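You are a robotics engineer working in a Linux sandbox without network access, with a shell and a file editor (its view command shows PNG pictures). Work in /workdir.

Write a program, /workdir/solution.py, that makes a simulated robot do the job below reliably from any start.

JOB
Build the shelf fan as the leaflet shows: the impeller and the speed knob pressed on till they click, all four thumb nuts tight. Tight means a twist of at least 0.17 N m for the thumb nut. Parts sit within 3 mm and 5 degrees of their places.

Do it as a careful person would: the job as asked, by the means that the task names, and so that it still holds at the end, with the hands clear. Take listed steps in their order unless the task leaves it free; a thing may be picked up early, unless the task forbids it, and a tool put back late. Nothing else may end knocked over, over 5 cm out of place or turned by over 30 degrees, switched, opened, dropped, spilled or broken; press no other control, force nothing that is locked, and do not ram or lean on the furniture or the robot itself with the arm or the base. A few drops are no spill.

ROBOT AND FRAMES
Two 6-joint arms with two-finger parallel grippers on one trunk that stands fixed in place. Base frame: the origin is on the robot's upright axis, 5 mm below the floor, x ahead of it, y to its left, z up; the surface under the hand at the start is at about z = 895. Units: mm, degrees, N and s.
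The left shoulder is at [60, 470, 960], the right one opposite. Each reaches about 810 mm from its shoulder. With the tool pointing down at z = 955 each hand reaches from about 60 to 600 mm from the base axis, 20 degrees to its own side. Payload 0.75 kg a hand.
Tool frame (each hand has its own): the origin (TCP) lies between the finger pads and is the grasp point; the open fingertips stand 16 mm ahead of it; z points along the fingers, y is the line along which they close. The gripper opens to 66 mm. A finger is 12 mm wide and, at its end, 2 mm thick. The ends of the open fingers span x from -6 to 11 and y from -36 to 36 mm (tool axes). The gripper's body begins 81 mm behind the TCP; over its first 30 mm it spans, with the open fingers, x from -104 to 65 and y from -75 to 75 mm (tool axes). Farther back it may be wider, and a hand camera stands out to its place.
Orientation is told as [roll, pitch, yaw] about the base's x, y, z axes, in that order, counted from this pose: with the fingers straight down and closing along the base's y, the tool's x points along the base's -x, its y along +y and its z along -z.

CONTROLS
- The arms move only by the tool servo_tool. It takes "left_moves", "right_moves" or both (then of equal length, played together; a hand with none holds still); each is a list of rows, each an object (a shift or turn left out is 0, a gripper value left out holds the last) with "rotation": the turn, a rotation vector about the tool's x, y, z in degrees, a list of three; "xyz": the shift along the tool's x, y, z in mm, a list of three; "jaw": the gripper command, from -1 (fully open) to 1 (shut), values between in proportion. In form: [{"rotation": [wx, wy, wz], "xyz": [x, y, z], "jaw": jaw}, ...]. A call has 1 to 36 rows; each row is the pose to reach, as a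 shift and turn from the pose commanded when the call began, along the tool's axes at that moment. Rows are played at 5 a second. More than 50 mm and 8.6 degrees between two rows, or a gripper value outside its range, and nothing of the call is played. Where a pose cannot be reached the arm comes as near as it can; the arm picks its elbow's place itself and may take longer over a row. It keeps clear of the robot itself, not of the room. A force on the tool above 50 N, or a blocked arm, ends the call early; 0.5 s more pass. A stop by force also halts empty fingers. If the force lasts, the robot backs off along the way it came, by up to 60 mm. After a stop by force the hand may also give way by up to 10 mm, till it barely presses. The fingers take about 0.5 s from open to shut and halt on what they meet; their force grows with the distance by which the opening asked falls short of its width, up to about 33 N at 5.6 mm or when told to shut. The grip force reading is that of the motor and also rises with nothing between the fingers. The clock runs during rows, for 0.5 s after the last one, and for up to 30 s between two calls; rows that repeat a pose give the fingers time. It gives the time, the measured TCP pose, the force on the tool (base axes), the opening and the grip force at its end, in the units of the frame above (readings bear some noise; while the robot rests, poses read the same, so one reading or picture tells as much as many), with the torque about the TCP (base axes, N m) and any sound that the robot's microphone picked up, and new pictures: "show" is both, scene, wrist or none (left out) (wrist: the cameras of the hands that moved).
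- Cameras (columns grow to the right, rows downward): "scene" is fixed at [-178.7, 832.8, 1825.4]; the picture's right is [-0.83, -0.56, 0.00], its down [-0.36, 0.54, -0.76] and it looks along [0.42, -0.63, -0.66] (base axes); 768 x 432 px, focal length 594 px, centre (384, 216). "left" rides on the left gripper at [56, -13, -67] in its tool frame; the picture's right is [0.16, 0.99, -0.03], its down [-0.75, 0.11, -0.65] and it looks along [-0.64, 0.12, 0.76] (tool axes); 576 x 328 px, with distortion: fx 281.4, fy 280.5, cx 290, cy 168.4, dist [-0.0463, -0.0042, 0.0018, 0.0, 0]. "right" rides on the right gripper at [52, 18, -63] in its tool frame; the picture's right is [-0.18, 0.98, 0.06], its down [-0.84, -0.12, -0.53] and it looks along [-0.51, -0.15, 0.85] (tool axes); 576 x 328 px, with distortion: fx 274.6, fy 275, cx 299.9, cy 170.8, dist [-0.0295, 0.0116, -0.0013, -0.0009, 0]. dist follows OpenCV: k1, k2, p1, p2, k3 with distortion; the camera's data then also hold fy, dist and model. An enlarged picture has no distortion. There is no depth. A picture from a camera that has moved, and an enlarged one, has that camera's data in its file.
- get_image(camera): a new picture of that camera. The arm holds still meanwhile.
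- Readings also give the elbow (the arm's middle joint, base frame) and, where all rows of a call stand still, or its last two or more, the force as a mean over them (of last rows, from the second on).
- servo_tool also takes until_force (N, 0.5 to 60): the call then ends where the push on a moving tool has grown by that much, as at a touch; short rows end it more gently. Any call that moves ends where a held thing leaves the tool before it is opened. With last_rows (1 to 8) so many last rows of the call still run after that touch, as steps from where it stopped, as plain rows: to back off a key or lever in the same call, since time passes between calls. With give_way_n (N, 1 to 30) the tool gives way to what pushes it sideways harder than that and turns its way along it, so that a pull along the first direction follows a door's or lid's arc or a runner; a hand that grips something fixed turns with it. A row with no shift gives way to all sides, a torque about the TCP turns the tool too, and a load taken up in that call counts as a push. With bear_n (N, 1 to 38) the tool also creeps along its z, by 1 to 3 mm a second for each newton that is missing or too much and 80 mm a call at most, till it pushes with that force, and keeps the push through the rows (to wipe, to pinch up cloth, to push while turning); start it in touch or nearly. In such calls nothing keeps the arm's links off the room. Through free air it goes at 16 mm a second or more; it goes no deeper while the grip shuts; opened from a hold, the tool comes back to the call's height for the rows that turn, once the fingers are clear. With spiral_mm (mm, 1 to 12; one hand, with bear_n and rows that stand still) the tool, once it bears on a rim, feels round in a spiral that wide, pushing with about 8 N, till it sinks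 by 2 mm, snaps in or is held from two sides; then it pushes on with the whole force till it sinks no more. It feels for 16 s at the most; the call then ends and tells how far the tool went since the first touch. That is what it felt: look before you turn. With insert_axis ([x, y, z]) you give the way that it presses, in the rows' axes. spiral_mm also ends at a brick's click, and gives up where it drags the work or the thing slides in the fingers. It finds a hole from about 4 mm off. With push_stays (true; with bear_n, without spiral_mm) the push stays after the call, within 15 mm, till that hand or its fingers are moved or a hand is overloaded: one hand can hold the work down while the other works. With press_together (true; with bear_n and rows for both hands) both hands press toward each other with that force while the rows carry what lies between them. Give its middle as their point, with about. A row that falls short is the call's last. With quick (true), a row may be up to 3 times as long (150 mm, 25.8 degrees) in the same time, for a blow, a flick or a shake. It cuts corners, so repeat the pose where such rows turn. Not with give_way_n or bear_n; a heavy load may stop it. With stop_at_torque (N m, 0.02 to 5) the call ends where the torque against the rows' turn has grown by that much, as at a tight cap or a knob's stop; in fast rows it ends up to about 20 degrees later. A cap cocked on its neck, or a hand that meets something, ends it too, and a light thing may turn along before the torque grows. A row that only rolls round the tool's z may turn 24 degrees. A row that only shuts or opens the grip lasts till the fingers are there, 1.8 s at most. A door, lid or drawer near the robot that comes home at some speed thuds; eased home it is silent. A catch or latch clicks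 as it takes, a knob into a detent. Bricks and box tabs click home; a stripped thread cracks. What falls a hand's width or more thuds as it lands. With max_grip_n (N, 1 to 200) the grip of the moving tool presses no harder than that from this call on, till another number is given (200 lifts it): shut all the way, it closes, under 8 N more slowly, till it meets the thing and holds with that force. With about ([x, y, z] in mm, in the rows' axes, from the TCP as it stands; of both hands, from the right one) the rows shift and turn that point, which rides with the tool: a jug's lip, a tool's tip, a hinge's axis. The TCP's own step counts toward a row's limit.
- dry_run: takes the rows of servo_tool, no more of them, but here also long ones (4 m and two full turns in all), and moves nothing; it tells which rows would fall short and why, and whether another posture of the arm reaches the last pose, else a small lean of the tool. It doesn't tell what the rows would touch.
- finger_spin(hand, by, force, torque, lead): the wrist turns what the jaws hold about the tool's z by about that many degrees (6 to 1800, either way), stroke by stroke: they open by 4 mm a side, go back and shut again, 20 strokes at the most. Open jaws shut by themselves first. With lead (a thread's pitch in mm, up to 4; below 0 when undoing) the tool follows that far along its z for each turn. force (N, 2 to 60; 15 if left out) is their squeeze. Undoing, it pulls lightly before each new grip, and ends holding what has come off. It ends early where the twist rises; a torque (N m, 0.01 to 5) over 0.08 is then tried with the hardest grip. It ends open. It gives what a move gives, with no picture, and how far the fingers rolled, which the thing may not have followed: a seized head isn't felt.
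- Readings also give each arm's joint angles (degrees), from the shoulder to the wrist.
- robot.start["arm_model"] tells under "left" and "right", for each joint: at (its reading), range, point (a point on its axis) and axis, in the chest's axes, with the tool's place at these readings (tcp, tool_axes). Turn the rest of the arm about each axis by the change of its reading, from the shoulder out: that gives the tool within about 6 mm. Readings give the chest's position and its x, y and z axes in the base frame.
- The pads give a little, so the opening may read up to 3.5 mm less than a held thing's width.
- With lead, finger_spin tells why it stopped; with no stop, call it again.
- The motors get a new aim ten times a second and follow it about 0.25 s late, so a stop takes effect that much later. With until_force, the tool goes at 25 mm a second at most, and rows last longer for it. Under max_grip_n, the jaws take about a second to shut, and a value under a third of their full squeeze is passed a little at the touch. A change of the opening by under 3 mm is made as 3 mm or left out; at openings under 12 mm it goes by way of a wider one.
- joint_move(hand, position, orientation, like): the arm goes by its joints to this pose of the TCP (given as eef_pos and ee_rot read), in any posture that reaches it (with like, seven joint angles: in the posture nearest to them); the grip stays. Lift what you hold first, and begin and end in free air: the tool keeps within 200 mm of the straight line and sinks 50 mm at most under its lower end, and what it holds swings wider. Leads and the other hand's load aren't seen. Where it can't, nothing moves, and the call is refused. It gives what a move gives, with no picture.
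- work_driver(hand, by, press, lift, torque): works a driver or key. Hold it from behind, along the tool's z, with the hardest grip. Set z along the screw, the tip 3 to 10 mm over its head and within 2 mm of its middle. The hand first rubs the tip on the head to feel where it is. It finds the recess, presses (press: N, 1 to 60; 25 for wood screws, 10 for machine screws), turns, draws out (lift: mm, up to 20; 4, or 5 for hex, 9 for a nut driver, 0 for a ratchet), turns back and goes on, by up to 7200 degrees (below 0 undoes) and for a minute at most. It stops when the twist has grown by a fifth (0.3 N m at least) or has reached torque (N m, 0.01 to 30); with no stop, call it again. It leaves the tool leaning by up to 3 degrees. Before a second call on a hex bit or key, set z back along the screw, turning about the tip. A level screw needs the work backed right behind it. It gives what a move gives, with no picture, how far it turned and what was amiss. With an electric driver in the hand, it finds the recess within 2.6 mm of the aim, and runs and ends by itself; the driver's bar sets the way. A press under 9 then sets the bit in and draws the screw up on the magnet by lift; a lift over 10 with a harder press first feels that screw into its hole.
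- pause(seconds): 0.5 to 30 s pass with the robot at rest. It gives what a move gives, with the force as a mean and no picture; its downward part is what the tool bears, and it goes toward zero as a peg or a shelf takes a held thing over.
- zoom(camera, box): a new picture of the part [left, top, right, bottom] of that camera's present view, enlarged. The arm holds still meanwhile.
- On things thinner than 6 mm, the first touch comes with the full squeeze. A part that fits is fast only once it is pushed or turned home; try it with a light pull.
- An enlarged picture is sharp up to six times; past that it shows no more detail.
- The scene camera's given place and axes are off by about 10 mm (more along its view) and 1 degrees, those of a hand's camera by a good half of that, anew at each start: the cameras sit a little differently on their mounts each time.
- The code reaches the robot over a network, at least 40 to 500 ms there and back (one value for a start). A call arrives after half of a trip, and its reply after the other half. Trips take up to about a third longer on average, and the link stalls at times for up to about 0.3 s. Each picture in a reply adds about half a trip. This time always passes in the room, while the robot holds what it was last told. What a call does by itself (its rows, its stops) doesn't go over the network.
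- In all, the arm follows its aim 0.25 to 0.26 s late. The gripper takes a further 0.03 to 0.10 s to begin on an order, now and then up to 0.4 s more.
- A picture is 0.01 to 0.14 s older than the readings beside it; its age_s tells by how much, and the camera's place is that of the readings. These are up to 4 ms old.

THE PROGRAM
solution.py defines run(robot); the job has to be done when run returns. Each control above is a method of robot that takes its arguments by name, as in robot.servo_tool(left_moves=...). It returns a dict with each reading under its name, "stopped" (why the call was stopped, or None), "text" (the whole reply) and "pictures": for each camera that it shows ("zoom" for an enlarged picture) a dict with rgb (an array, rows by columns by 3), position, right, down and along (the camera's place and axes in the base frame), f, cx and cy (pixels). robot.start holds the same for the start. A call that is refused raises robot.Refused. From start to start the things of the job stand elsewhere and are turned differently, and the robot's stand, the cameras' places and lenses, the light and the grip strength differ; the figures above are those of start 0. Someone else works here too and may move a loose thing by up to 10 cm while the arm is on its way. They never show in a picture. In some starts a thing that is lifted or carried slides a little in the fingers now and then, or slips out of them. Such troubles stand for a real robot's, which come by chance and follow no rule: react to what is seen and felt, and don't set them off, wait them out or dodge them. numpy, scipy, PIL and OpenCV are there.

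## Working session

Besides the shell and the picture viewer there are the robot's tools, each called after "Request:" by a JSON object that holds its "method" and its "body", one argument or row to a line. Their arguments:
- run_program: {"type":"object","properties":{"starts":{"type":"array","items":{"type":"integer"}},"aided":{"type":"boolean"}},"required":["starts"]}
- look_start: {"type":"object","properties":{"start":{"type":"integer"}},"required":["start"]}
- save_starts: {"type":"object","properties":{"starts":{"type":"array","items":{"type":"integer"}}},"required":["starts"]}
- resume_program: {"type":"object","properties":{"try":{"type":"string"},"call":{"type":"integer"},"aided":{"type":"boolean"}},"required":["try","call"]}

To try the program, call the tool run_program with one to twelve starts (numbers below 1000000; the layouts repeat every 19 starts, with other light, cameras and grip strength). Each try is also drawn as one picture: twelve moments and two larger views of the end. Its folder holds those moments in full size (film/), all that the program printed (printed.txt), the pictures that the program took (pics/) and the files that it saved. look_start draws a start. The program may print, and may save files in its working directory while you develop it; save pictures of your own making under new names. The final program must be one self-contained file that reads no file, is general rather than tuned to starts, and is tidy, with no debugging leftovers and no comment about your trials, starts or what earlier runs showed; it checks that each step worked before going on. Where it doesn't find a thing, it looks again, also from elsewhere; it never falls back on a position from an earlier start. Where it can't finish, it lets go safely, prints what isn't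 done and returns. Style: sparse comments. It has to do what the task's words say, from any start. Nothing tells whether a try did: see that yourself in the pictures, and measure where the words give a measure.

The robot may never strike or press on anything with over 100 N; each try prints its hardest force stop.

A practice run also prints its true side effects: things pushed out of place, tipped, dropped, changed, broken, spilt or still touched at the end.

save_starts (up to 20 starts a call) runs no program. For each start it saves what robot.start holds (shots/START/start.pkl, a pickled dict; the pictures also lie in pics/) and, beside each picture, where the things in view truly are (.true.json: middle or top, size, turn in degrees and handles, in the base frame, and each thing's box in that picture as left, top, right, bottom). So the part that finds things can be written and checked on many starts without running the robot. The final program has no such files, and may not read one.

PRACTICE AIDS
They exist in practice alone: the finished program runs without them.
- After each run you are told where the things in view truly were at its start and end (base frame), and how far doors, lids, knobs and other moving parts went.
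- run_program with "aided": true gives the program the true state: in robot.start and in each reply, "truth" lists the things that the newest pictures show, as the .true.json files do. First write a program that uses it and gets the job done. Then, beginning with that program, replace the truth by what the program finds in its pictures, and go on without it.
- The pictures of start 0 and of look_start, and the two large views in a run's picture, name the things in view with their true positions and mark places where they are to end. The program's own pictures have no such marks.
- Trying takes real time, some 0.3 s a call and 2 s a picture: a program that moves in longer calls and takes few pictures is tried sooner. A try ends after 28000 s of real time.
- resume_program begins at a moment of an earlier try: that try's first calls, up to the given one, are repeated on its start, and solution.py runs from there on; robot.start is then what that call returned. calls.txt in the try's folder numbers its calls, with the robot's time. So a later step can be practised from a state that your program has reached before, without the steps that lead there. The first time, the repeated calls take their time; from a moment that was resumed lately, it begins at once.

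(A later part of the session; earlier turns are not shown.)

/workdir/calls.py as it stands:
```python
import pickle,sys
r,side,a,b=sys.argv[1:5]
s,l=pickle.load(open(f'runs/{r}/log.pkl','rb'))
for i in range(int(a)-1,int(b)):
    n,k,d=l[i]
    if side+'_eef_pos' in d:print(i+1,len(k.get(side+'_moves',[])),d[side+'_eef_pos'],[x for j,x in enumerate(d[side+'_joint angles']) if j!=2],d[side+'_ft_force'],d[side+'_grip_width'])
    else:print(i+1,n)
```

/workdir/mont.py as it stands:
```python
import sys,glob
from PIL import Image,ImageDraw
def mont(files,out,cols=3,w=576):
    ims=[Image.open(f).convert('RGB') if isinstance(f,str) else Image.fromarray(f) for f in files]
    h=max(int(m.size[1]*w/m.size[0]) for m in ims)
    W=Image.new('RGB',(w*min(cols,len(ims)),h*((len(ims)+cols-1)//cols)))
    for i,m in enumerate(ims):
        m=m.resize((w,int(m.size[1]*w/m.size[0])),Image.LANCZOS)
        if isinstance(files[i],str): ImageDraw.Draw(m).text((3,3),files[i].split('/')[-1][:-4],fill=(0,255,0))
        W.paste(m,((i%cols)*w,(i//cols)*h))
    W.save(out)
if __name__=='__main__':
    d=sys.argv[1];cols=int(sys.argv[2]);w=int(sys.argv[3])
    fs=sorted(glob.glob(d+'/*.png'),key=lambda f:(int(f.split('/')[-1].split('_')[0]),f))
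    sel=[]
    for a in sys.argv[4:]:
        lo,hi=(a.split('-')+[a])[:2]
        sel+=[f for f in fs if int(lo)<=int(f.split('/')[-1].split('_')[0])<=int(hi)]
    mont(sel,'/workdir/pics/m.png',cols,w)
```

Request:
{"method": "run_program", "body": {
  "starts": [59,60,69,74],
  "aided": true
}}

```text
start 59: the program crashed; ended at 2303 s after 952 calls; force stops 0; side effects: none; picture: runs/023_start59/film.png
truly, at the start (base frame, mm): fan frame middle [531.0, 107.0, 925.0], turned 97.0 degrees; finger guard middle [485.0, -273.0, 915.0], turned 79.0 degrees; spacer middle [519.0, 188.0, 912.0], turned 60.0 degrees; spacer middle [564.0, 241.0, 912.0], turned -148.0 degrees; spacer middle [328.0, 279.0, 904.0], turned 161.0 degrees; spacer middle [529.0, 258.0, 912.0], turned -74.0 degrees; fan impeller middle [387.0, 108.0, 921.0], turned -105.0 degrees; thumb nut middle [347.0, -310.0, 913.0], turned -65.0 degrees; thumb nut middle [375.0, -275.0, 913.0], turned 29.0 degrees; thumb nut middle [339.0, -269.0, 913.0], turned 12.0 degrees; thumb nut middle [533.0, -435.0, 913.0], turned 20.0 degrees; speed knob middle [373.0, -404.0, 915.0], turned -117.0 degrees; shelf fan kit board middle [440.0, -89.0, 905.0], turned -96.0 degrees; wall plate middle [474.0, -92.0, 938.0], turned -96.0 degrees
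truly, at the end (base frame, mm): fan frame middle [479.0, -58.0, 939.0], turned 84.0 degrees; finger guard middle [479.0, -58.0, 966.0], turned 84.0 degrees; spacer middle [423.0, -104.0, 915.0], turned 50.0 degrees; spacer middle [534.0, -13.0, 915.0], turned 168.0 degrees; spacer middle [434.0, -2.0, 915.0], turned -56.0 degrees; fan impeller middle [479.0, -59.0, 941.0], turned -116.0 degrees; thumb nut middle [535.0, -13.0, 974.0], turned -26.0 degrees; thumb nut middle [524.0, -115.0, 974.0], turned 37.0 degrees; thumb nut middle [431.0, -326.0, 913.0], turned 113.0 degrees; thumb nut middle [433.0, -3.0, 974.0], turned 76.0 degrees; speed knob middle [373.0, -404.0, 915.0], turned -117.0 degrees; wall plate middle [475.0, -92.0, 938.0], turned -96.0 degrees; shelf fan kit board middle [440.0, -89.0, 905.0], turned -96.0 degrees; misting bottle middle [645.0, 457.0, 1013.0], turned 164.0 degrees; misting bottle trigger middle [674.0, 448.0, 1083.0], turned to -0.0 degrees (shut 0.0, open 20.0)
truly, parts that move: misting bottle trigger turns from 0 (shut) to 20 (open) degrees: -0 at the start, -0 to -0 on the way, -0 at the end
Trying again: dropped for practice.
Trying again: dropped for practice.
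Trying again: dropped for practice.
Trying again: dropped for practice.
Trying again: the spacer is not on its seat.
Trying again: the fingers did not get round the impeller.
Trying again: the fingers did not get round the impeller.
Trying again: dropped for practice.
Trying again: dropped for practice.
Trying again: dropped for practice.
Trying again: the thumb nut is not where it was.
Trying again: dropped for practice.
dev time limit

start 60: the program ran to its end; ended at 1313 s after 517 calls; force stops 0; side effects: none; picture: runs/023_start60/film.png
truly, at the start (base frame, mm): fan frame middle [517.0, 151.0, 924.0], turned 94.0 degrees; finger guard middle [540.0, -212.0, 914.0], turned -94.0 degrees; spacer middle [570.0, 251.0, 911.0], turned 153.0 degrees; spacer middle [565.0, 304.0, 911.0], turned -82.0 degrees; spacer middle [428.0, 277.0, 911.0], turned 132.0 degrees; spacer middle [473.0, 385.0, 904.0], turned -54.0 degrees; fan impeller middle [396.0, 137.0, 920.0], turned 59.0 degrees; thumb nut middle [393.0, -187.0, 913.0], turned 153.0 degrees; thumb nut middle [418.0, -348.0, 913.0], turned -83.0 degrees; thumb nut middle [399.0, -214.0, 913.0], turned 103.0 degrees; thumb nut middle [474.0, -338.0, 913.0], turned 76.0 degrees; speed knob middle [442.0, -195.0, 914.0], turned 23.0 degrees; shelf fan kit board middle [490.0, -28.0, 904.0], turned -84.0 degrees; wall plate middle [523.0, -25.0, 937.0], turned -84.0 degrees
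truly, at the end (base frame, mm): fan frame middle [409.0, 286.0, 924.0], turned 84.0 degrees; finger guard middle [540.0, -212.0, 914.0], turned -94.0 degrees; spacer middle [574.0, -35.0, 914.0], turned 125.0 degrees; spacer middle [469.0, 136.0, 913.0], turned -74.0 degrees; spacer middle [466.0, 558.0, 904.0], turned 127.0 degrees; spacer middle [473.0, 385.0, 904.0], turned -54.0 degrees; fan impeller middle [396.0, 137.0, 920.0], turned 59.0 degrees; thumb nut middle [393.0, -187.0, 913.0], turned 153.0 degrees; thumb nut middle [418.0, -348.0, 913.0], turned -83.0 degrees; thumb nut middle [399.0, -214.0, 913.0], turned 103.0 degrees; thumb nut middle [474.0, -338.0, 913.0], turned 76.0 degrees; speed knob middle [442.0, -195.0, 914.0], turned 23.0 degrees; seed cloth middle [392.0, 668.0, 906.0], its own corners [[238.0, 766.0, 895.0], [260.0, 560.0, 900.0], [550.0, 585.0, 899.0], [528.0, 763.0, 902.0]], 59% lying open; misting bottle middle [576.0, 548.0, 1012.0], turned 176.0 degrees; misting bottle trigger middle [606.0, 546.0, 1082.0], turned to -0.0 degrees (shut 0.0, open 20.0)
truly, parts that move: misting bottle trigger turns from 0 (shut) to 20 (open) degrees: -0 at the start, -0 to -0 on the way, -0 at the end
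Trying again: dropped for practice.
Trying again: the spacer is not where it was.
Trying again: dropped for practice.
Trying again: the spacer is not where it was.
Trying again: dropped for practice.
Trying again: the frame sits badly in the fingers.
Trying again: the frame sits badly in the fingers.
Trying again: the frame sits badly in the fingers.
Trying again: the frame sits badly in the fingers.
Stopped: seat time limit.
Not fitted: frame, impeller, guard, thumb nut, thumb nut, thumb nut, thumb nut, speed knob.

start 69: the program crashed; ended at 1793 s after 920 calls; force stops 0; side effects: none; picture: runs/023_start69/film.png
truly, at the start (base frame, mm): fan frame middle [478.0, 219.0, 919.0], turned 106.0 degrees; finger guard middle [521.0, -185.0, 910.0], turned -149.0 degrees; spacer middle [443.0, 303.0, 907.0], turned 89.0 degrees; spacer middle [276.0, 422.0, 900.0], turned -144.0 degrees; spacer middle [340.0, 337.0, 907.0], turned -135.0 degrees; spacer middle [286.0, 377.0, 907.0], turned 129.0 degrees; fan impeller middle [344.0, 236.0, 916.0], turned 1.0 degrees; thumb nut middle [338.0, -141.0, 909.0], turned 2.0 degrees; thumb nut middle [311.0, -312.0, 909.0], turned -16.0 degrees; thumb nut middle [398.0, -153.0, 909.0], turned 0.0 degrees; thumb nut middle [543.0, -320.0, 902.0], turned -94.0 degrees; speed knob middle [304.0, -172.0, 910.0], turned -63.0 degrees; shelf fan kit board middle [418.0, 38.0, 900.0], turned -88.0 degrees; wall plate middle [450.0, 39.0, 933.0], turned -88.0 degrees; misting bottle middle [545.0, 606.0, 1009.0], turned 172.0 degrees; misting bottle trigger middle [575.0, 602.0, 1078.0], turned to -0.0 degrees (shut 0.0, open 20.0)
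truly, at the end (base frame, mm): fan frame middle [450.0, 71.0, 933.0], turned 92.0 degrees; finger guard middle [450.0, 72.0, 959.0], turned -87.0 degrees; spacer middle [403.0, 20.0, 910.0], turned 151.0 degrees; spacer middle [398.0, 118.0, 910.0], turned -79.0 degrees; fan impeller middle [450.0, 71.0, 935.0], turned -12.0 degrees; thumb nut middle [500.0, 24.0, 966.0], turned 0.0 degrees; thumb nut middle [496.0, 122.0, 966.0], turned 48.0 degrees; thumb nut middle [403.0, 20.0, 966.0], turned 43.0 degrees; speed knob middle [304.0, -172.0, 910.0], turned -63.0 degrees; shelf fan kit board middle [418.0, 38.0, 900.0], turned -88.0 degrees; wall plate middle [451.0, 38.0, 933.0], turned -87.0 degrees; misting bottle middle [545.0, 606.0, 1009.0], turned 172.0 degrees; misting bottle trigger middle [575.0, 602.0, 1078.0], turned to -0.0 degrees (shut 0.0, open 20.0); seed cloth middle [371.0, 739.0, 902.0], its own corners [[224.0, 848.0, 892.0], [231.0, 641.0, 896.0], [522.0, 645.0, 895.0], [513.0, 824.0, 899.0]], 59% lying open; fan leaflet middle [726.0, -61.0, 1027.0], turned -88.0 degrees
truly, parts that move: misting bottle trigger turns from 0 (shut) to 20 (open) degrees: -0 at the start, -0 to -0 on the way, -0 at the end
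Trying again: dropped for practice.
Trying again: the spacer is not where it was.
Trying again: dropped for practice.
Trying again: dropped for practice.
Trying again: dropped for practice.
Trying again: the spacer is not on its seat.
Trying again: the spacer is not on its seat.
Trying again: the spacer is not on its seat.
Trying again: dropped for practice.
Trying again: dropped for practice.
Trying again: dropped for practice.
Trying again: dropped for practice.
Trying again: the thumb nut is not on its seat.
Trying again: the speed knob is not where it was.
Trying again: the speed knob is not where it was.
Trying again: the speed knob is not where it was.
Traceback (most recent call last):
  File "solution.py", line 1921, in run
    try: main(LOG)
         ~~~~^^^^^
  File "solution.py", line 1917, in main
    def main(robot): real_run(robot)
                     ~~~~~~~~^^^^^^^
  File "solution.py", line 1875, in run
    stage()
    ~~~~~^^
  File "solution.py", line 1862, in build
    self.fill(seat)
    ~~~~~~~~~^^^^^^
  File "solution.py", line 1980, in fill
    try:_fill(job,seat)
        ~~~~~^^^^^^^^^^
  File "solution.py", line 1843, in fill
    self.recover(seat)
    ~~~~~~~~~~~~^^^^^^
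  File "solution.py", line 1836, in recover
    self.search(part.shape, place.p)
    ~~~~~~~~~~~^^^^^^^^^^^^^^^^^^^^^
  File "solution.py", line 1546, in search
    kit.find(Chart(group, point[:2] - 160, point[:2] + 160), shape, rise)
    ~~~~~~~~^^^^^^^^^^^^^^^^^^^^^^^^^^^^^^^^^^^^^^^^^^^^^^^^^^^^^^^^^^^^^
  File "solution.py", line 1142, in find
    fit = self.locate(part, nearest_views(chart.views, part.middle, 6))
  File "solution.py", line 1155, in locate
    best = attempt(standing, freedom(2, 0.3, 0.2, 1))
  File "solution.py", line 1149, in attempt
    fit = Fit([Part(shape, pose, self.scale)], free, views, others).search(5).refine()
  File "solution.py", line 877, in refine
    step = step + self.solve(blocks, tolerance, step, prior, pull - prior @ step)
                  ~~~~~~~~~~^^^^^^^^^^^^^^^^^^^^^^^^^^^^^^^^^^^^^^^^^^^^^^^^^^^^^
  File "solution.py", line 895, in solve
    self.wobble += [answer @ np.r_[-change, 1] for answer in answers]
ValueError: operands could not be broadcast together with shapes (0,6) (0,) (0,6)

start 74: the program ran to its end; ended at 1332 s after 656 calls; force stops 0; side effects: none; picture: runs/023_start74/film.png
truly, at the start (base frame, mm): fan frame middle [550.0, 144.0, 918.0], turned 103.0 degrees; finger guard middle [520.0, -234.0, 909.0], turned -180.0 degrees; spacer middle [534.0, 224.0, 906.0], turned 153.0 degrees; spacer middle [546.0, 345.0, 898.0], turned 15.0 degrees; spacer middle [388.0, 248.0, 906.0], turned -130.0 degrees; spacer middle [533.0, 284.0, 906.0], turned -149.0 degrees; fan impeller middle [412.0, 164.0, 914.0], turned -37.0 degrees; thumb nut middle [428.0, -278.0, 907.0], turned -52.0 degrees; thumb nut middle [531.0, -361.0, 907.0], turned 64.0 degrees; thumb nut middle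 [337.0, -227.0, 907.0], turned -126.0 degrees; thumb nut middle [377.0, -421.0, 900.0], turned -132.0 degrees; speed knob middle [407.0, -211.0, 909.0], turned 1.0 degrees; shelf fan kit board middle [476.0, -39.0, 899.0], turned -95.0 degrees; wall plate middle [508.0, -42.0, 932.0], turned -95.0 degrees
truly, at the end (base frame, mm): fan frame middle [511.0, -9.0, 932.0], turned 85.0 degrees; finger guard middle [510.0, -9.0, 959.0], turned 175.0 degrees; spacer middle [412.0, -111.0, 906.0], turned 121.0 degrees; spacer middle [564.0, 36.0, 909.0], turned -41.0 degrees; spacer middle [465.0, 44.0, 909.0], turned -149.0 degrees; spacer middle [555.0, -64.0, 909.0], turned -174.0 degrees; fan impeller middle [511.0, -10.0, 934.0], turned -72.0 degrees; thumb nut middle [428.0, -279.0, 907.0], turned -52.0 degrees; thumb nut middle [531.0, -362.0, 907.0], turned 64.0 degrees; thumb nut middle [337.0, -227.0, 907.0], turned -126.0 degrees; thumb nut middle [377.0, -421.0, 900.0], turned -132.0 degrees; speed knob middle [407.0, -212.0, 909.0], turned 1.0 degrees; seed cloth middle [515.0, 663.0, 901.0], its own corners [[382.0, 789.0, 890.0], [364.0, 582.0, 895.0], [653.0, 551.0, 894.0], [667.0, 730.0, 897.0]], 59% lying open; misting bottle middle [672.0, 510.0, 1007.0], turned 165.0 degrees
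truly, parts that move: misting bottle trigger turns from 0 (shut) to 20 (open) degrees: -0 at the start, -0 to -0 on the way, -0 at the end
Trying again: dropped for practice.
Trying again: the spacer is not where it was.
Trying again: dropped for practice.
Trying again: dropped for practice.
Trying again: dropped for practice.
Trying again: the guard does not go onto its seat.
Stopped: seat time limit.
Not fitted: guard, thumb nut, thumb nut, thumb nut, thumb nut, speed knob.
```

```bash
cd /workdir; cat > dr.sh <<'E'
for d in "$@"; do echo "## $d"; grep -E "DROP|true|search|inspect|GAVE|TROUBLE|===|PLAN|BLOCKED|seated\? F" runs/$d/notes.txt | grep -v "for practice" | sed -E 's/  */ /g; s/ wob.*//; s/([0-9]{2,})\.[0-9]*/\1/g; s/^ ?([0-9]+) [0-9]+/\1/; s/ cost [0-9.]+//; s/array//;s/thumb //;s/speed //' | awk '/DROP/{p=1} /===/{p=0} p||/TROUBLE|GAVE/' | cut -c1-100; done
E
bash dr.sh 023_start60 023_start74
```

```text
## 023_start60
89 DROP spacer [ 472 -3.56 1018] plate [-27 -46 110]
94 inspect spacer q 0.76 ev 32 [478 -0.72 908] tilt 0.34
94 true [(477, 0.0, 914, 0)]
98 inspect spacer q 0.76 ev 32 [478 -0.92 908] tilt 0.31
98 true [(477, 0.0, 914, 0)]
98 PLAN spacer right lean 37 Seat [574 -36 910] 0.95
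130 TROUBLE the spacer is not where it was
160 DROP spacer [ 566 83 1012] plate [-103 54 104]
165 inspect spacer q 0.33 ev 9.16 [566 79 916] tilt 90
165 true [(568, 105, 947, 0)]
169 true [(568, 105, 947, 0)]
169 search [567 84 908] [([608, 116, 906])]
173 inspect spacer q 0.38 ev 10 [606 116 909] tilt 54
173 true [(568, 105, 947, 0)]
177 true [(568, 105, 947, 0)]
177 search [590 102 908] [([607, 119, 906])]
181 inspect spacer q 0.35 ev 10 [608 117 907] tilt 53
185 true [(568, 105, 947, 0)]
185 search [468 89 907] [([612, 111, 907])]
189 inspect spacer q 0.28 ev 10 [617 116 909] tilt 91
194 true [(568, 105, 947, 0)]
194 search [603 -16 908] []
199 true [(568, 105, 947, 0)]
199 search [577 222 908] [([576, 59, 913])]
203 inspect spacer q 0.23 ev 8.13 [587 60 920] tilt 124
208 true [(568, 105, 947, 0)]
208 search [481 -29 907] [([582, 124, 933])]
213 inspect spacer q 0.14 ev 3.7 [581 123 925] tilt 33
217 true [(568, 105, 947, 0)]
217 search [455 208 908] [([470, 367, 905])]
217 GAVE UP seat time limit
221 TROUBLE the spacer is not where it was
308 GAVE UP seat time limit
320 DROP spacer [ 463 183 1025] plate [-213 -35 117]
325 inspect spacer q 0.0 ev 0.96 [466 183 908] tilt 0.43
325 true [(463, 195, 947, 0), (568, 105, 947, 0)]
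329 true [(463, 195, 947, 0), (568, 105, 947, 0)]
329 search [464 183 908 ] []
333 true [(463, 195, 947, 0), (568, 105, 947, 0)]
333 search [455 208 908] [([472, 367, 905])]
337 inspect spacer q 0.13 ev 5.25 [469 372 908] tilt 91
341 true [(463, 195, 947, 0), (568, 105, 947, 0)]
341 search [468 89 907] [([487, 231, 913])]
345 inspect spacer q 0.0 ev 0.17 [483 225 908] tilt 0.43
349 true [(463, 195, 947, 0), (568, 105, 947, 0)]
349 search [577 222 908] [([442, 163, 914])]
353 inspect spacer q 0.15 ev 4.41 [448 171 910] tilt 47
357 true [(463, 195, 947, 0), (568, 105, 947, 0)]
357 search [332 195 907] []
361 true [(463, 195, 947, 0), (568, 105, 947, 0)]
361 search [442 327 908] []
365 true [(463, 195, 947, 0), (568, 105, 947, 0)]
365 search [590 102 908] [([607, 117, 908])]
369 inspect spacer q 0.38 ev 10 [608 116 907] tilt 54
373 true [(463, 195, 947, 0), (568, 105, 947, 0)]
373 search [345 76 906] [([499, 225, 908])]
377 inspect spacer q 0.01 ev 0.47 [497 224 908 ] tilt 0.42
381 true [(463, 195, 947, 0), (568, 105, 947, 0)]
381 search [564 341 909] []
385 true [(568, 105, 947, 0)]
385 search [319 314 907] []
390 true [(463, 195, 947, 0), (568, 105, 947, 0)]
390 search [481 -29 907] [([581, 122, 934])]
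395 inspect spacer q 0.31 ev 10 [594 124 941] tilt 127
400 true [(568, 105, 947, 0)]
400 search [603 -16 908] [([562, -56 , 932])]
402 GAVE UP seat time limit
416 TROUBLE the frame sits badly in the fingers
444 TROUBLE the frame sits badly in the fingers
472 TROUBLE the frame sits badly in the fingers
504 TROUBLE the frame sits badly in the fingers
516 GAVE UP seat time limit
## 023_start74
68 DROP spacer [ 545 198 1006] plate [-236 18 110 ]
73 inspect spacer q 0.16 ev 3.84 [546 201 907] tilt 167
73 true [(526, 267, 906, 180)]
77 true [(526, 267, 906, 180)]
77 search [545 198 896] [([524, 272, 895])]
81 inspect spacer q 0.73 ev 37 [522 272 896] tilt 0.49
81 true [(526, 267, 906, 180)]
85 inspect spacer q 0.72 ev 36 [542 351 888] tilt 0.5
85 PLAN spacer left lean 37 Seat [564 42 898] 6.94
87 TROUBLE the spacer is not where it was
94 inspect spacer q 0.01 ev 0.32 [542 349 888 ] tilt 0.41
98 true [(637, 331, 898, 0)]
98 search [542 351 888] [([634, 338, 887])]
102 inspect spacer q 0.73 ev 37 [633 338 887] tilt 0.48
106 inspect spacer q 0.73 ev 37 [633 338 887] tilt 0.5
106 PLAN spacer left lean 37 Seat [564 42 898] 6.94
165 DROP spacer [ 472 -19 1001] plate [-14 -38 104 ]
170 inspect spacer q 0.21 ev 8.17 [478 -20 903] tilt 90
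170 true [(449, -16, 909, 0)]
174 true [(449, -16, 909, 0)]
174 search [471 -19 897] [([449 , -8.95, 895])]
178 inspect spacer q 0.67 ev 30 [449 -10 898] tilt 0.47
178 true [(449, -16, 909, 0)]
182 inspect spacer q 0.68 ev 31 [449 -10 898] tilt 0.43
182 PLAN spacer right lean 34 Seat [556 -56 898] 0.94
224 DROP spacer [ 456 96 1013] plate [-128 -62 116]
229 inspect spacer q 0.1 ev 4.86 [461 102 904 ] tilt 95
229 true [(455, 100, 906, 0)]
233 true [(455, 100, 906, 0)]
233 search [455 96 897] [([454, 105, 896])]
237 inspect spacer q 0.73 ev 37 [453 105 896] tilt 0.45
237 true [(455, 100, 906, 0)]
241 inspect spacer q 0.74 ev 38 [453 105 896] tilt 0.45
241 PLAN spacer left lean 17 Seat [464 49 899] 0.94
271 seated? False [0.05 0.04 0.92] 0.41
274 seated? False [ 0.18 -0.05 0.88] 0.41
289 DROP spacer [ 515 75 1007] plate [-112 -2.69 110]
294 inspect spacer q 0.15 ev 5.5 [509 72 903] tilt 88
294 true [(521, 86, 942, 179)]
298 true [(521, 86, 942, 179)]
298 search [514 74 896] [([466, 58, 915])]
302 inspect spacer q 0.28 ev 12 [466 51 921] tilt 83
302 true [(521, 86, 942, 179)]
306 true [(521, 86, 942, 179)]
306 search [474 84 896] [([551, 49, 923])]
310 inspect spacer q 0.23 ev 10 [551 51 920] tilt 44
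314 true [(521, 86, 942, 179)]
314 search [596 75 895] [([509, 46 , 899])]
318 inspect spacer q 0.11 ev 4.68 [508 53 897] tilt 22
323 true [(521, 86, 942, 179)]
323 search [466 -34 897] [([565, 119 , 902 ])]
328 inspect spacer q 0.22 ev 10 [568 118 900] tilt 55
332 true [(521, 86, 942, 179)]
332 search [483 203 896] [([535, 69, 899])]
336 inspect spacer q 0.25 ev 10 [537 73 900] tilt 64
341 true [(521, 86, 942, 179)]
341 search [588 -43 896] []
346 true [(521, 86, 942, 179)]
346 search [605 194 895] [([561, 42, 958])]
350 inspect spacer q 0.23 ev 9.57 [555 50 956 ] tilt 91
354 true [(521, 86, 942, 179)]
354 search [352 93 897] [([454, 50 , 917 ])]
358 inspect spacer q 0.22 ev 9.06 [453 48 924 ] tilt 170
363 true [(521, 86, 942, 179)]
363 search [344 -25 897] []
368 true [(521, 86, 942, 179)]
368 search [361 212 897] []
371 GAVE UP seat time limit
532 TROUBLE the guard does not go onto its seat
652 GAVE UP seat time limit
```

```bash
cd /workdir && bash dr.sh 023_start59 023_start69 | awk '/ true /{k=$0;sub(/^[0-9]+/,"",k); if(k==last)next; last=k} /inspect/&&/q 0\.[0-3]/{next} /search.*\[\]$/{next} {print}' | cut -c1-80
```

```text
## 023_start59
86 DROP spacer [ 516 -13 1006] plate [-87 34 103]
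91 true [(427, -15, 915, 0)]
100 search [567 16 902] [([425, -19, 905])]
105 inspect spacer q 0.75 ev 31 [426 -18 904] tilt 0.47
109 inspect spacer q 0.75 ev 31 [426 -18 904] tilt 0.45
109 PLAN spacer right lean 37 Seat [531 -18 904 ] 6.97
174 DROP spacer [ 378 -24 1010] plate [ -61 -101 107]
179 inspect spacer q 0.65 ev 28 [379 -27 911] tilt 89
179 true [(376, -21, 914, 90)]
183 inspect spacer q 0.67 ev 29 [370 -21 911] tilt 90
183 PLAN spacer left lean 45 Spot [396 257 903 ] 0.3
205 inspect spacer q 0.74 ev 37 [394 258 903] tilt 0.5
205 true [(394, 263, 912, 180)]
205 PLAN spacer left lean 6.0 Spot [335 -3.15 903] 0.0
223 inspect spacer q 0.73 ev 37 [335 -2.33 903] tilt 0.46
223 PLAN spacer right lean 17 Seat [ 520 -119 904] 0.97
247 GAVE UP seat time limit
264 DROP spacer [ 519 180 1010] plate [-280 16 107]
269 true [(523, -114, 915, 180), (523, 208, 912, 0)]
273 search [519 180 902] [([524, 202, 902])]
277 inspect spacer q 0.74 ev 37 [523 202 902] tilt 0.48
281 inspect spacer q 0.74 ev 38 [524 202 902] tilt 0.47
281 PLAN spacer left lean 26 Seat [430 -6.94 905] 0.97
310 seated? False [-0.04 -0.2 0.99] 0.41
314 seated? False [-0. 0.02 0.95] 0.41
354 DROP spacer [ 367 -34 1016] plate [ -50 -112 112]
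359 true [(358, -20, 912, 0), (523, -114, 915, 180)]
363 search [366 -34 903] [([ 523, -120, 902]), array([358, -20, 903])]
367 inspect spacer q 0.71 ev 25 [ 521 -118 903] tilt 0.45
367 true [(523, -114, 915, 180)]
371 inspect spacer q 0.76 ev 38 [357 -23 903 ] tilt 0.47
375 inspect spacer q 0.74 ev 38 [357 -24 903] tilt 0.47
375 PLAN spacer right lean 6.0 Seat [ 420 -108 905] 0.97
405 seated? False [-0. -0.03 0.97] 0.41
408 seated? False [ 0.01 -0.01 0.96] 0.41
411 seated? False [-0.04 -0.04 0.98] 0.41
411 TROUBLE the spacer is not on its seat
414 seated? False [ 0.05 -0.01 0.97] 0.41
417 seated? False [ 0. -0. 0.97] 0.41
420 seated? False [-0.04 -0.01 0.97] 0.41
424 inspect spacer q 0.76 ev 33 [ 419 -108 906 ] tilt 0.69
428 inspect spacer q 0.76 ev 33 [ 419 -109 906] tilt 0.61
428 PLAN spacer right lean 0.0 Seat [ 420 -108 905] 0.97
455 GAVE UP seat time limit
514 TROUBLE the fingers did not get round the impeller
537 TROUBLE the fingers did not get round the impeller
655 DROP nut [ 571 -150 1013] plate [ 43 102 111]
660 true [(578, -175, 908, 40)]
664 search [ 571 -150 893] [([ 574, -172, 896])]
672 search [ 554 -104 901] [([ 636, -159, 894])]
680 search [ 541 -226 901] [([ 570, -179, 898 ])]
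684 inspect nut q 0.65 ev 26 [ 570 -179 898] tilt 40
688 inspect nut q 0.61 ev 24 [ 344 -313 903] tilt 0.42
688 PLAN nut right lean 37 Seat [533 -17 956] 4.85
726 DROP nut [ 447 -175 1025] plate [ 82 -18 122]
731 true [(442, -177, 940, 0)]
735 search [ 445 -175 902] [([ 446, -196, 916 ])]
743 search [ 416 -213 902] [([ 438, -180, 929])]
747 inspect nut q 0.67 ev 27 [ 439 -181 929] tilt 1.69
751 inspect nut q 0.63 ev 25 [ 372 -278 903] tilt 0.45
751 PLAN nut right lean 22 Seat [ 523 -119 956] 4.85
795 DROP nut [ 448 -98 1011] plate [ 4.49 -26 109]
800 inspect nut q 0.4 ev 1.3 [447 -93 903] tilt 38
800 true [(578, -214, 906, 0)]
804 search [447 -97 902] [([ 567, -211, 901])]
808 inspect nut q 0.45 ev 17 [ 574 -215 910 ] tilt 115
812 inspect nut q 0.68 ev 27 [ 572 -179 898] tilt 41
812 PLAN nut right lean 49 Seat [434 -6.73 957] 4.85
843 TROUBLE the nut is not where it was
891 DROP nut [ 528 -179 1009] plate [ 76 63 107]
896 true [(562, -189, 920, 114)]
900 search [ 527 -179 902] [([ 561, -199, 904])]
904 inspect nut q 0.52 ev 16 [ 553 -193 918] tilt 112
908 inspect nut q 0.56 ev 17 [ 553 -193 918] tilt 113
908 PLAN nut right lean 115 Spot [ 429 -326 902] 11
930 inspect nut q 0.64 ev 19 [ 427 -327 915] tilt 90
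930 PLAN nut right lean 55 Spot [ 429 -326 902] 2.49
946 GAVE UP seat time limit
## 023_start69
67 DROP spacer [ 459 143 1059] plate [-103 16 155]
72 true [(483, 65, 910, 180)]
76 search [460 142 903] [([481, 64, 904])]
80 inspect spacer q 0.75 ev 31 [481 64 905] tilt 0.4
84 inspect spacer q 0.73 ev 38 [275 422 894] tilt 0.28
84 PLAN spacer left lean 30 Seat [497 23 906] 0.93
86 TROUBLE the spacer is not where it was
97 true [(348, 415, 900, 0)]
97 search [275 422 894 ] [([346, 415 , 894])]
101 inspect spacer q 0.72 ev 37 [346 414 894] tilt 0.27
105 inspect spacer q 0.73 ev 38 [440 302 903] tilt 0.36
105 PLAN spacer left lean 30 Seat [497 23 906] 0.93
146 DROP spacer [ 399 366 1030 ] plate [-329 -37 128]
151 true [(391, 378, 907, 0)]
163 search [398 272 903] [([388, 378, 902])]
167 inspect spacer q 0.73 ev 37 [388 377 902] tilt 0.35
171 inspect spacer q 0.74 ev 38 [389 377 902] tilt 0.34
171 PLAN spacer left lean 12 Seat [494 120 906] 0.93
214 DROP spacer [ 402 49 1013] plate [-12 -44 109]
219 inspect spacer q 0.74 ev 31 [406 43 904] tilt 0.42
219 true [(408, 44, 910, 180)]
223 inspect spacer q 0.74 ev 31 [406 43 904] tilt 0.41
223 PLAN spacer left lean 17 Seat [399 20 905] 0.93
249 seated? False [0.02 0.03 0.91] 0.42
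264 DROP spacer [ 432 94 1018] plate [-55 -12 115]
269 inspect spacer q 0.78 ev 40 [436 90 907] tilt 0.67
269 true [(440, 91, 910, 180)]
273 inspect spacer q 0.74 ev 31 [438 90 904] tilt 0.42
273 PLAN spacer left lean 6.0 Seat [396 118 905] 0.93
298 seated? False [ 0.03 -0. 0.91] 0.42
301 seated? False [-0.09 0.05 0.94] 0.42
304 seated? False [0.07 0.04 0.93] 0.42
304 TROUBLE the spacer is not on its seat
307 seated? False [-0.03 0.04 0.91] 0.42
310 seated? False [-0.06 0.03 0.93] 0.42
313 seated? False [0.07 0.03 0.92] 0.42
317 inspect spacer q 0.75 ev 32 [395 118 907] tilt 0.18
317 true [(399, 119, 910, 180)]
321 inspect spacer q 0.76 ev 33 [395 118 906] tilt 0.15
321 PLAN spacer left lean 0.0 Seat [396 118 905] 0.93
352 seated? False [-0.03 0.01 0.91] 0.42
355 seated? False [-0.04 0. 0.94] 0.42
358 seated? False [0.08 0.03 0.92] 0.42
358 TROUBLE the spacer is not on its seat
361 seated? False [-0. 0. 0.92] 0.42
364 seated? False [-0.03 0.05 0.93] 0.42
367 seated? False [0.08 0. 0.91] 0.42
371 inspect spacer q 0.71 ev 22 [397 117 904] tilt 0.41
375 inspect spacer q 0.74 ev 31 [396 117 907] tilt 0.03
375 PLAN spacer left lean 0.0 Seat [396 117 905 ] 0.93
401 seated? False [ 0.01 -0.05 0.93] 0.42
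404 seated? False [-0.09 0.02 0.94] 0.42
407 seated? False [0.06 0.04 0.91] 0.42
407 TROUBLE the spacer is not on its seat
410 seated? False [-0.06 0.07 0.91] 0.42
413 seated? False [-0.06 -0.1 0.94] 0.42
413 GAVE UP seat time limit
551 DROP nut [ 434 -56 1012] plate [ 94 -16 109]
557 true [(419, -75, 909, 0)]
570 search [406 36 902] [([416, -75, 903])]
575 inspect nut q 0.63 ev 25 [416 -75 902] tilt 0.32
579 inspect nut q 0.64 ev 25 [416 -75 903] tilt 0.34
579 PLAN nut right lean 37 Seat [497 22 955 ] 4.65
644 DROP nut [ 410 56 1006] plate [-20 -36 103]
649 true [(345, 30, 909, 0)]
653 search [410 55 903] [([341, 27, 903])]
657 inspect nut q 0.64 ev 25 [342 29 902 ] tilt 0.35
661 inspect nut q 0.63 ev 25 [341 29 902] tilt 0.38
661 PLAN nut left lean 12 Seat [493 120 955] 4.65
700 DROP nut [ 396 -126 1042] plate [162 -57 138]
705 true [(371, -159, 909, 180)]
721 search [290 -85 903] [([ 368, -159, 917])]
725 inspect nut q 0.56 ev 18 [ 368 -159 916] tilt 179
729 inspect nut q 0.65 ev 26 [ 539 -319 898] tilt 10
729 PLAN nut right lean 22 Seat [399 19 955 ] 4.65
753 seated? False [0.26 0.18 4.61] 0.42
817 DROP nut [ 355 181 1010] plate [-145 -86 106]
822 true [(353, 193, 909, 0)]
826 search [356 176 902] [([516, 116, 929])]
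830 inspect nut q 0.43 ev 4.01 [521 116 904] tilt 0.4
834 search [401 153 903] [([516, 114, 904])]
842 search [280 148 902] [([351, 193, 902])]
846 inspect nut q 0.68 ev 26 [350 192 902] tilt 0.34
850 inspect nut q 0.68 ev 26 [351 192 902] tilt 0.35
850 PLAN nut left lean 0.0 Seat [395 116 955] 4.65
872 seated? False [-0.82 0.13 4.47] 0.42
875 seated? False [ 0.03 -0.36 4.18] 0.43
878 seated? False [0.11 0.34 3.31] 0.45
878 TROUBLE the nut is not on its seat
880 GAVE UP seat time limit
887 TROUBLE the knob is not where it was
900 TROUBLE the knob is not where it was
913 TROUBLE the knob is not where it was
```

```bash
cd /workdir; for d in runs/023_*; do echo "## $d"; grep -E " (refit|hold) .* q 0\.(2[5-9]|3|4[0-9]?) " $d/notes.txt | sed 's/  */ /g' | cut -d' ' -f2,4-9 | tr '\n' ';'; echo; done; ls runs/023_start69 | grep -E "^d0(29[89]|30[0-4]|87|88)" | tr '\n' ' '; python -c "
from mont import mont
mont(['runs/023_start69/'+f for f in 'd0298_refit0.jpg d0301_refit0.jpg d0872_refit0.jpg d0887_refit0.jpg'.split()]+['runs/023_start60/d0416_hold0.jpg','runs/023_start60/d0472_hold0.jpg'],'pics/m.png',3,480)"
```

```text
## runs/023_start59
506 refit impeller q 0.45 ev 10.74;
## runs/023_start60
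504 hold frame q 0.41 ev 19.57;
## runs/023_start69

## runs/023_start74
413 hold impeller q 0.47 ev 9.21;
d0298_refit0.jpg d0300_group0.jpg d0301_refit0.jpg d0303_group0.jpg d0304_refit0.jpg d0871_group0.jpg d0872_refit0.jpg d0874_group0.jpg d0875_refit0.jpg d0877_group0.jpg d0878_refit0.jpg d0880_group0.jpg d0885_inspect0.jpg d0885_inspect1.jpg d0887_refit0.jpg 
```

View /workdir/pics/m.png

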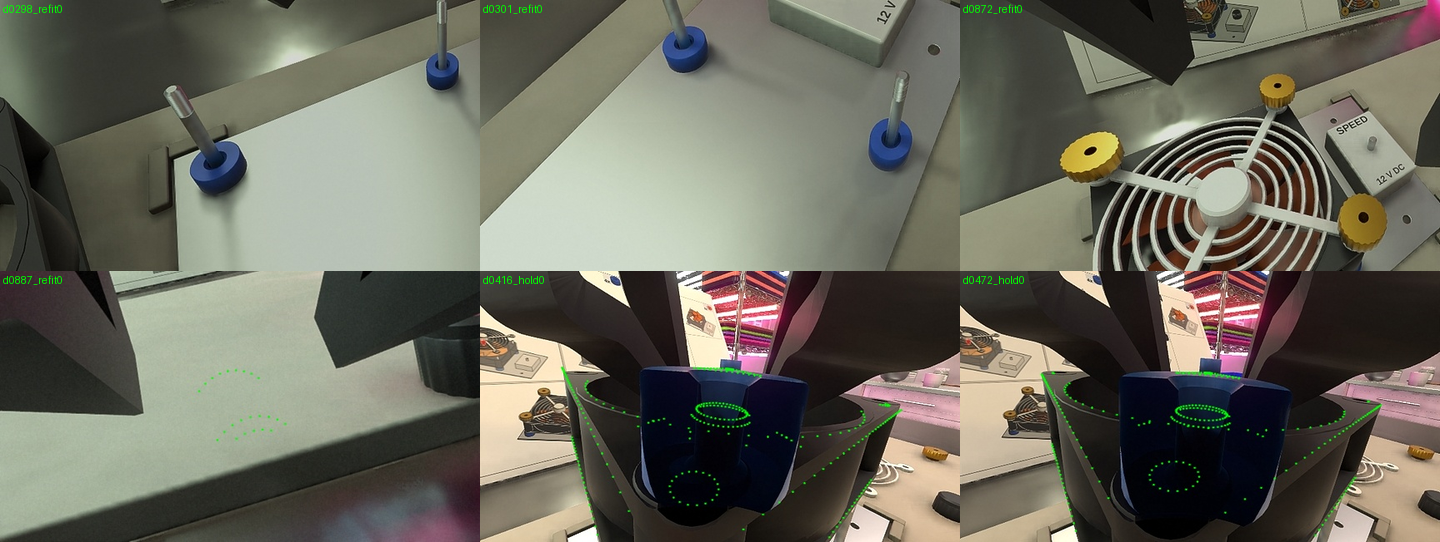

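```bash
cd /workdir && cat > nt.sh <<'E'
awk -v a=$2 -v b=$3 '($1>=a && $1<=b && $1!=">>") || ($1==">>" && $2>=a && $2<=b)' runs/$1/notes.txt | grep -vE "${4:-zzzz}" | sed -E 's/  */ /g; s/(\.[0-9])[0-9]+([] ])/\1\2/g' | cut -c1-150
E
sed -i 's/; s\/(\\.\[0-9\])\[0-9\]+(\[\] \])\/\\1\\2\/g//' nt.sh; cat nt.sh; bash nt.sh 023_start69 870 890; echo; bash nt.sh 023_start59 500 565 "lower| by "; echo;  bash nt.sh 023_start74 440 475 "settle"
```

```text
awk -v a=$2 -v b=$3 '($1>=a && $1<=b && $1!=">>") || ($1==">>" && $2>=a && $2<=b)' runs/$1/notes.txt | grep -vE "${4:-zzzz}" | sed -E 's/  */ /g' | cut -c1-150
 871 1659 group wall plate q 0.62 ev 136.94 [447.95 37.89 904.61] tilt 0.42 wob 0.68
 871 1659 plate by [-0.06 -0.15 0.42 0.16]
 872 1659 refit thumb nut q 0.0 ev 0.0 [394.77 115.02 959.42] tilt 0.42 wob 0.0
 872 1659 by [ 0. 0. 0. 0. -0. -0.]
 872 1659 seated? False [-0.82 0.13 4.47] 0.42
 874 1664 group wall plate q 0.5 ev 94.28 [448.49 36.88 904.47] tilt 0.42 wob 0.55
 874 1664 plate by [ 0.56 -0.18 -0.14 -0.58]
 875 1664 refit thumb nut q 0.0 ev 0.0 [394.98 110.57 956.87] tilt 0.43 wob 0.0
 875 1664 by [ 0. 0. 0. -0. 0. -0.]
 875 1664 seated? False [ 0.03 -0.36 4.18] 0.43
 877 1669 group wall plate q 0.36 ev 42.97 [449.53 38.56 905.05] tilt 0.43 wob 0.58
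 877 1669 plate by [ 0.58 1.57 0.62 -2.82]
 878 1669 refit thumb nut q 0.0 ev 0.0 [395.8 104.25 950.82] tilt 0.45 wob 0.0
 878 1669 by [0. 0. 0. 0. 0. 0.]
 878 1669 seated? False [0.11 0.34 3.31] 0.45
 878 1669 TROUBLE the thumb nut is not on its seat
 880 1674 group wall plate q 0.29 ev 25.86 [452.91 38. 905.1 ] tilt 0.45 wob 0.16
 880 1674 GAVE UP seat time limit
 880 1674 === seat 11 call 880
 885 1692 inspect speed knob q 0.55 ev 9.11 [ 287.72 -115.77 912.04] tilt 106.83 wob 0.66
 885 1692 PLAN speed knob right lean 55.0 cost 55.54 Spot [ 285.43 -115.56 904.36] 2.19
 887 1704 refit speed knob q 0.03 ev 0.13 [ 286.54 -116.51 911.89] tilt 106.83 wob 0.24
 887 1704 by [-1.18 -0.74 -0.15 0. -0.01 0.04]
 887 1704 TROUBLE the speed knob is not where it was

 503 1189 inspect impeller q 0.68 ev 32.66 [386.77 103.65 903.52] tilt 0.45 wob 0.27
 503 1189 PLAN impeller right lean 37.0 cost 26.58 Seat [476.29 -63.2 922.99] 1.75
 506 1201 refit impeller q 0.45 ev 10.74 [388.24 105.77 903.85] tilt 0.51 wob 0.54
 506 1201 settle [-9.03 4.06 -3.12] [ 0.37 -0.63 -0.49]
 507 1204 settle [-7.98 3.39 -3.42] [ 0.28 -0.6 -0.69]
 508 1206 settle [-7.6 3.42 -3.49] [-0.19 -0.6 -0.4 ]
 509 1208 settle [ 2.12 -0.57 -4.22] [0.05 0.62 0. ]
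 511 1212 settle [ 2.79 -0.75 8.36] [-1.05 -0.11 0.05]
 512 1214 settle [ 2.85 -0.73 8.35] [-1.05 -0.12 -0.15]
 513 1216 settle [3.12 0.04 8.28] [-1.27 -0.74 -0.54]
 514 1218 settle [ 3.38 -0. 7.56] [-0.45 0.52 -0.26]
 514 1218 at pick [ 3.28 -0.13 7.48 0.45 -0.52 0.26] [-0.8 -0.1 16.3]
 514 1218 TROUBLE the fingers did not get round the impeller
 522 1238 inspect impeller q 0.39 ev 18.99 [396.26 100.35 905.9 ] tilt 2.99 wob 1.44
 526 1250 inspect impeller q 0.66 ev 31.62 [400.24 99.33 903.34] tilt 0.45 wob 0.81
 526 1250 PLAN impeller right lean 37.0 cost 26.73 Seat [476.29 -63.2 922.99] 1.75
 529 1261 refit impeller q 0.39 ev 8.91 [402.95 101.72 903.83] tilt 0.53 wob 0.81
 529 1261 settle [-13.48 5.5 -2.96] [ 0.08 -0.58 -0.76]
 530 1264 settle [-5.54 2.64 -3.32] [-0.09 0.14 -0.45]
 531 1266 settle [-4.99 2.15 -3.33] [-0.17 -0. -0.38]
 532 1268 settle [-1.21 2.03 -3.7 ] [-0.8 0.09 -0.08]
 534 1272 settle [0.72 0.87 7.69] [-0.55 1.38 -0.02]
 535 1274 settle [0.56 0.63 7.47] [-0.4 1.2 -0.17]
 536 1276 settle [0.85 0.59 7.55] [-0.34 0.91 0.15]
 537 1278 settle [1.85 0.75 7.56] [-0.59 0.88 0.33]
 537 1278 at pick [ 1.59 0.62 7.44 0.59 -0.88 -0.33] [-2. 3.1 16.7]
 537 1278 TROUBLE the fingers did not get round the impeller
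 545 1298 inspect impeller q 0.07 ev 3.38 [400.48 102.08 905.79] tilt 15.28 wob 0.39
 549 1310 true [(420.0, 95.0, 921.0, 0)]
 549 1310 search [402.94 101.72 903.21] [array([420.24, 91.08, 903.08])]
 553 1321 inspect impeller q 0.66 ev 31.67 [420.08 90.9 903.16] tilt 0.46 wob 0.46
 557 1332 inspect impeller q 0.66 ev 31.39 [419.96 90.69 903.15] tilt 0.44 wob 0.58
 557 1332 PLAN impeller right lean 37.0 cost 28.16 Seat [476.29 -63.2 922.99] 1.75
 560 1344 refit impeller q 0.52 ev 12.78 [420.57 91.61 903.02] tilt 0.42 wob 0.21
 560 1344 settle [-5. 1.39 -7.22] [ 0.9 -0.3 -0.55]
 561 1346 settle [-1.26 -0.6 -9.21] [1.27 0.25 0.34]
 562 1348 settle [ 0.02 0.01 -2.09] [1.26 0.38 0.73]
 564 1352 settle [-2.5 -0.59 -5.89] [ 1.56 -0.59 0.74]
 565 1354 settle [ 0.37 -0.33 -2.79] [1.51 0.35 0.61]

 443 939 inspect guard q 0.64 ev 119.73 [ 522.5 -228.24 897.52] tilt 0.35 wob 0.84
 443 939 PLAN guard right lean 34.0 cost 28.06 Seat [511.2 -4.21 946.07] 0.94
 445 945 refit guard q 0.62 ev 68.98 [ 522.58 -228.2 897.89] tilt 0.43 wob 0.61
 445 945 by [ 0.08 0.04 0.36 0. 0.09 -0.01]
 448 950 at pick [ 0.52 0.35 0.93 -0.12 0.09 0.35] [0.3 0.1 1.9]
 452 958 hold guard q 0.55 ev 55.29 [512.21 -4.13 973.55] tilt 0.25 wob 0.1
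 452 958 moved in hand [-0.01 0.63 0.14 0.3 -0.4 0.37] 23.8 0.55 0.56
 455 963 lower 16.07 [ 0.01 -0.41 16.48] [1.1 0.7 1.3] 0.0
 456 964 lower 12.53 [ 0.06 -0.29 13.06] [1.2 1.3 1.9] 0.0
 457 966 lower 9.12 [-0.11 0.18 7.99] [-0.3 -0.8 2.2] 0.0
 458 967 lower 2.0 [-0.69 0.88 7.04] [ 1.3 -1.1 9.3] 4.1
 459 972 WIGGLE 6.1 6.41
 459 972 lower 2.0 [-0.39 -0.67 7.35] [5.2 4.6 0.9] 8.41
 460 974 lower 2.0 [-0.5 -0.36 7.32] [5.7 4.3 4.5] 12.78
 461 979 WIGGLE 6.37 6.13
 461 979 lower 2.0 [ 0.42 -0.2 7.07] [3.4 3.5 2.5] 8.13
 462 981 lower 2.0 [0.37 0.03 7.29] [2.8 3.2 2.2] 12.48
 462 981 BLOCKED 6.35
 464 982 hold guard q 0.54 ev 54.72 [510.11 -5.05 967.48] tilt 2.74 wob 0.07
 464 982 moved in hand [-0.43 -0.29 -0.11 -1.65 1.54 0.11] 23.8 0.54 0.54
 468 988 lower 12.85 [ 0.85 0.19 13.68] [6.2 5.5 1.1] 0.0
 469 990 lower 9.73 [-0.72 -0.16 13.64] [6. 5.3 0.3] 2.97
 470 991 lower 9.7 [ 0.34 0.33 10.33] [6.9 5.1 1.3] 0.0
 471 992 lower 6.39 [ 0.35 -0.05 10.12] [4.3 3. 0.8] 2.79
 472 994 lower 6.18 [-0.65 0.43 8.42] [6.2 5.1 2.7] 0.0
 473 995 lower 2.0 [-0.72 0.14 6.89] [4.8 4. 4.5] 3.95
 474 996 lower 2.0 [-0.55 0.23 6.89] [6.2 5. 4.8] 7.9
 475 998 lower 2.0 [-0.41 0.22 6.89] [1.8 1. 4.2] 11.85
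```

```bash
cd /workdir && python calls.py 023_start59 right 503 516; python calls.py 023_start59 right 527 533; python -c "
from mont import mont
mont(['runs/023_start59/'+f for f in 'd0506_refit0.jpg d0529_refit0.jpg d0560_refit0.jpg'.split()]+['runs/023_start74/d0464_hold0.jpg','runs/023_start69/d0877_group0.jpg','runs/023_start69/d0885_inspect0.jpg'],'pics/m.png',3,480)"
```

```text
503 zoom
504 0 [261.9, -397.4, 1089.0] [18.1, -28.5, 111.6, 1.8, 94.8, 1.3] [-0.3, 0.5, 2.2] 33.2
505 23 [376.1, 109.6, 960.1] [59.8, 40.6, 55.4, 7.3, 46.7, -5.5] [0.1, 0.0, 3.6] 51.1
506 zoom
507 5 [377.2, 108.9, 959.8] [59.6, 40.6, 55.5, 7.5, 46.6, -5.9] [-0.8, 1.3, 4.6] 51.1
508 5 [377.6, 108.8, 959.7] [59.6, 40.3, 56.2, 7.8, 45.8, -5.9] [-3.4, -0.9, 8.1] 50.8
509 5 [387.0, 104.9, 958.9] [59.0, 40.3, 56.4, 6.6, 45.2, -5.9] [-2.0, 2.5, 5.4] 50.8
510 4 [387.5, 105.0, 958.9] [58.8, 40.1, 57.0, 7.3, 44.3, -6.2] [-1.3, -1.4, 7.9] 51.1
511 5 [388.0, 104.4, 959.5] [58.5, 40.0, 57.1, 8.5, 44.2, -7.0] [-2.6, -1.2, 9.4] 51.1
512 5 [388.1, 104.4, 959.5] [58.4, 40.1, 57.1, 8.8, 44.2, -7.3] [-2.5, -1.8, 11.6] 51.1
513 5 [388.6, 105.1, 959.5] [58.2, 40.3, 56.6, 9.9, 44.7, -8.2] [-1.6, -1.1, 14.5] 51.1
514 5 [388.4, 105.3, 958.7] [58.7, 40.4, 56.5, 7.6, 44.6, -6.9] [-0.8, -0.1, 16.3] 51.1
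515 2 [388.7, 105.8, 958.8] [58.7, 40.6, 56.1, 7.7, 44.9, -6.7] [-3.7, -5.4, 13.1] 51.1
516 1 [386.5, 107.1, 959.2] [58.8, 40.6, 56.1, 8.0, 44.8, -6.7] [-3.0, -2.0, 13.2] 58.9
527 0 [261.1, -398.5, 1083.4] [18.0, -27.4, 111.8, 1.7, 95.6, 1.7] [0.4, 0.2, 1.9] 59.2
528 23 [386.5, 106.9, 960.3] [58.6, 41.2, 54.3, 8.6, 47.1, -7.5] [0.6, 1.9, 6.1] 52.1
529 zoom
530 7 [394.3, 104.0, 959.9] [58.0, 41.3, 54.5, 8.4, 46.4, -8.0] [-1.0, 1.4, 2.6] 52.1
531 4 [394.9, 103.5, 959.9] [57.8, 41.3, 54.6, 8.6, 46.4, -8.2] [-4.8, -4.3, 4.0] 51.8
532 4 [398.7, 103.2, 959.5] [57.5, 41.3, 54.8, 9.0, 45.5, -8.3] [-1.8, 2.4, 5.1] 51.8
533 4 [400.5, 102.5, 959.0] [57.5, 41.3, 55.0, 8.1, 45.1, -8.2] [-2.1, 2.6, 8.7] 51.5
```

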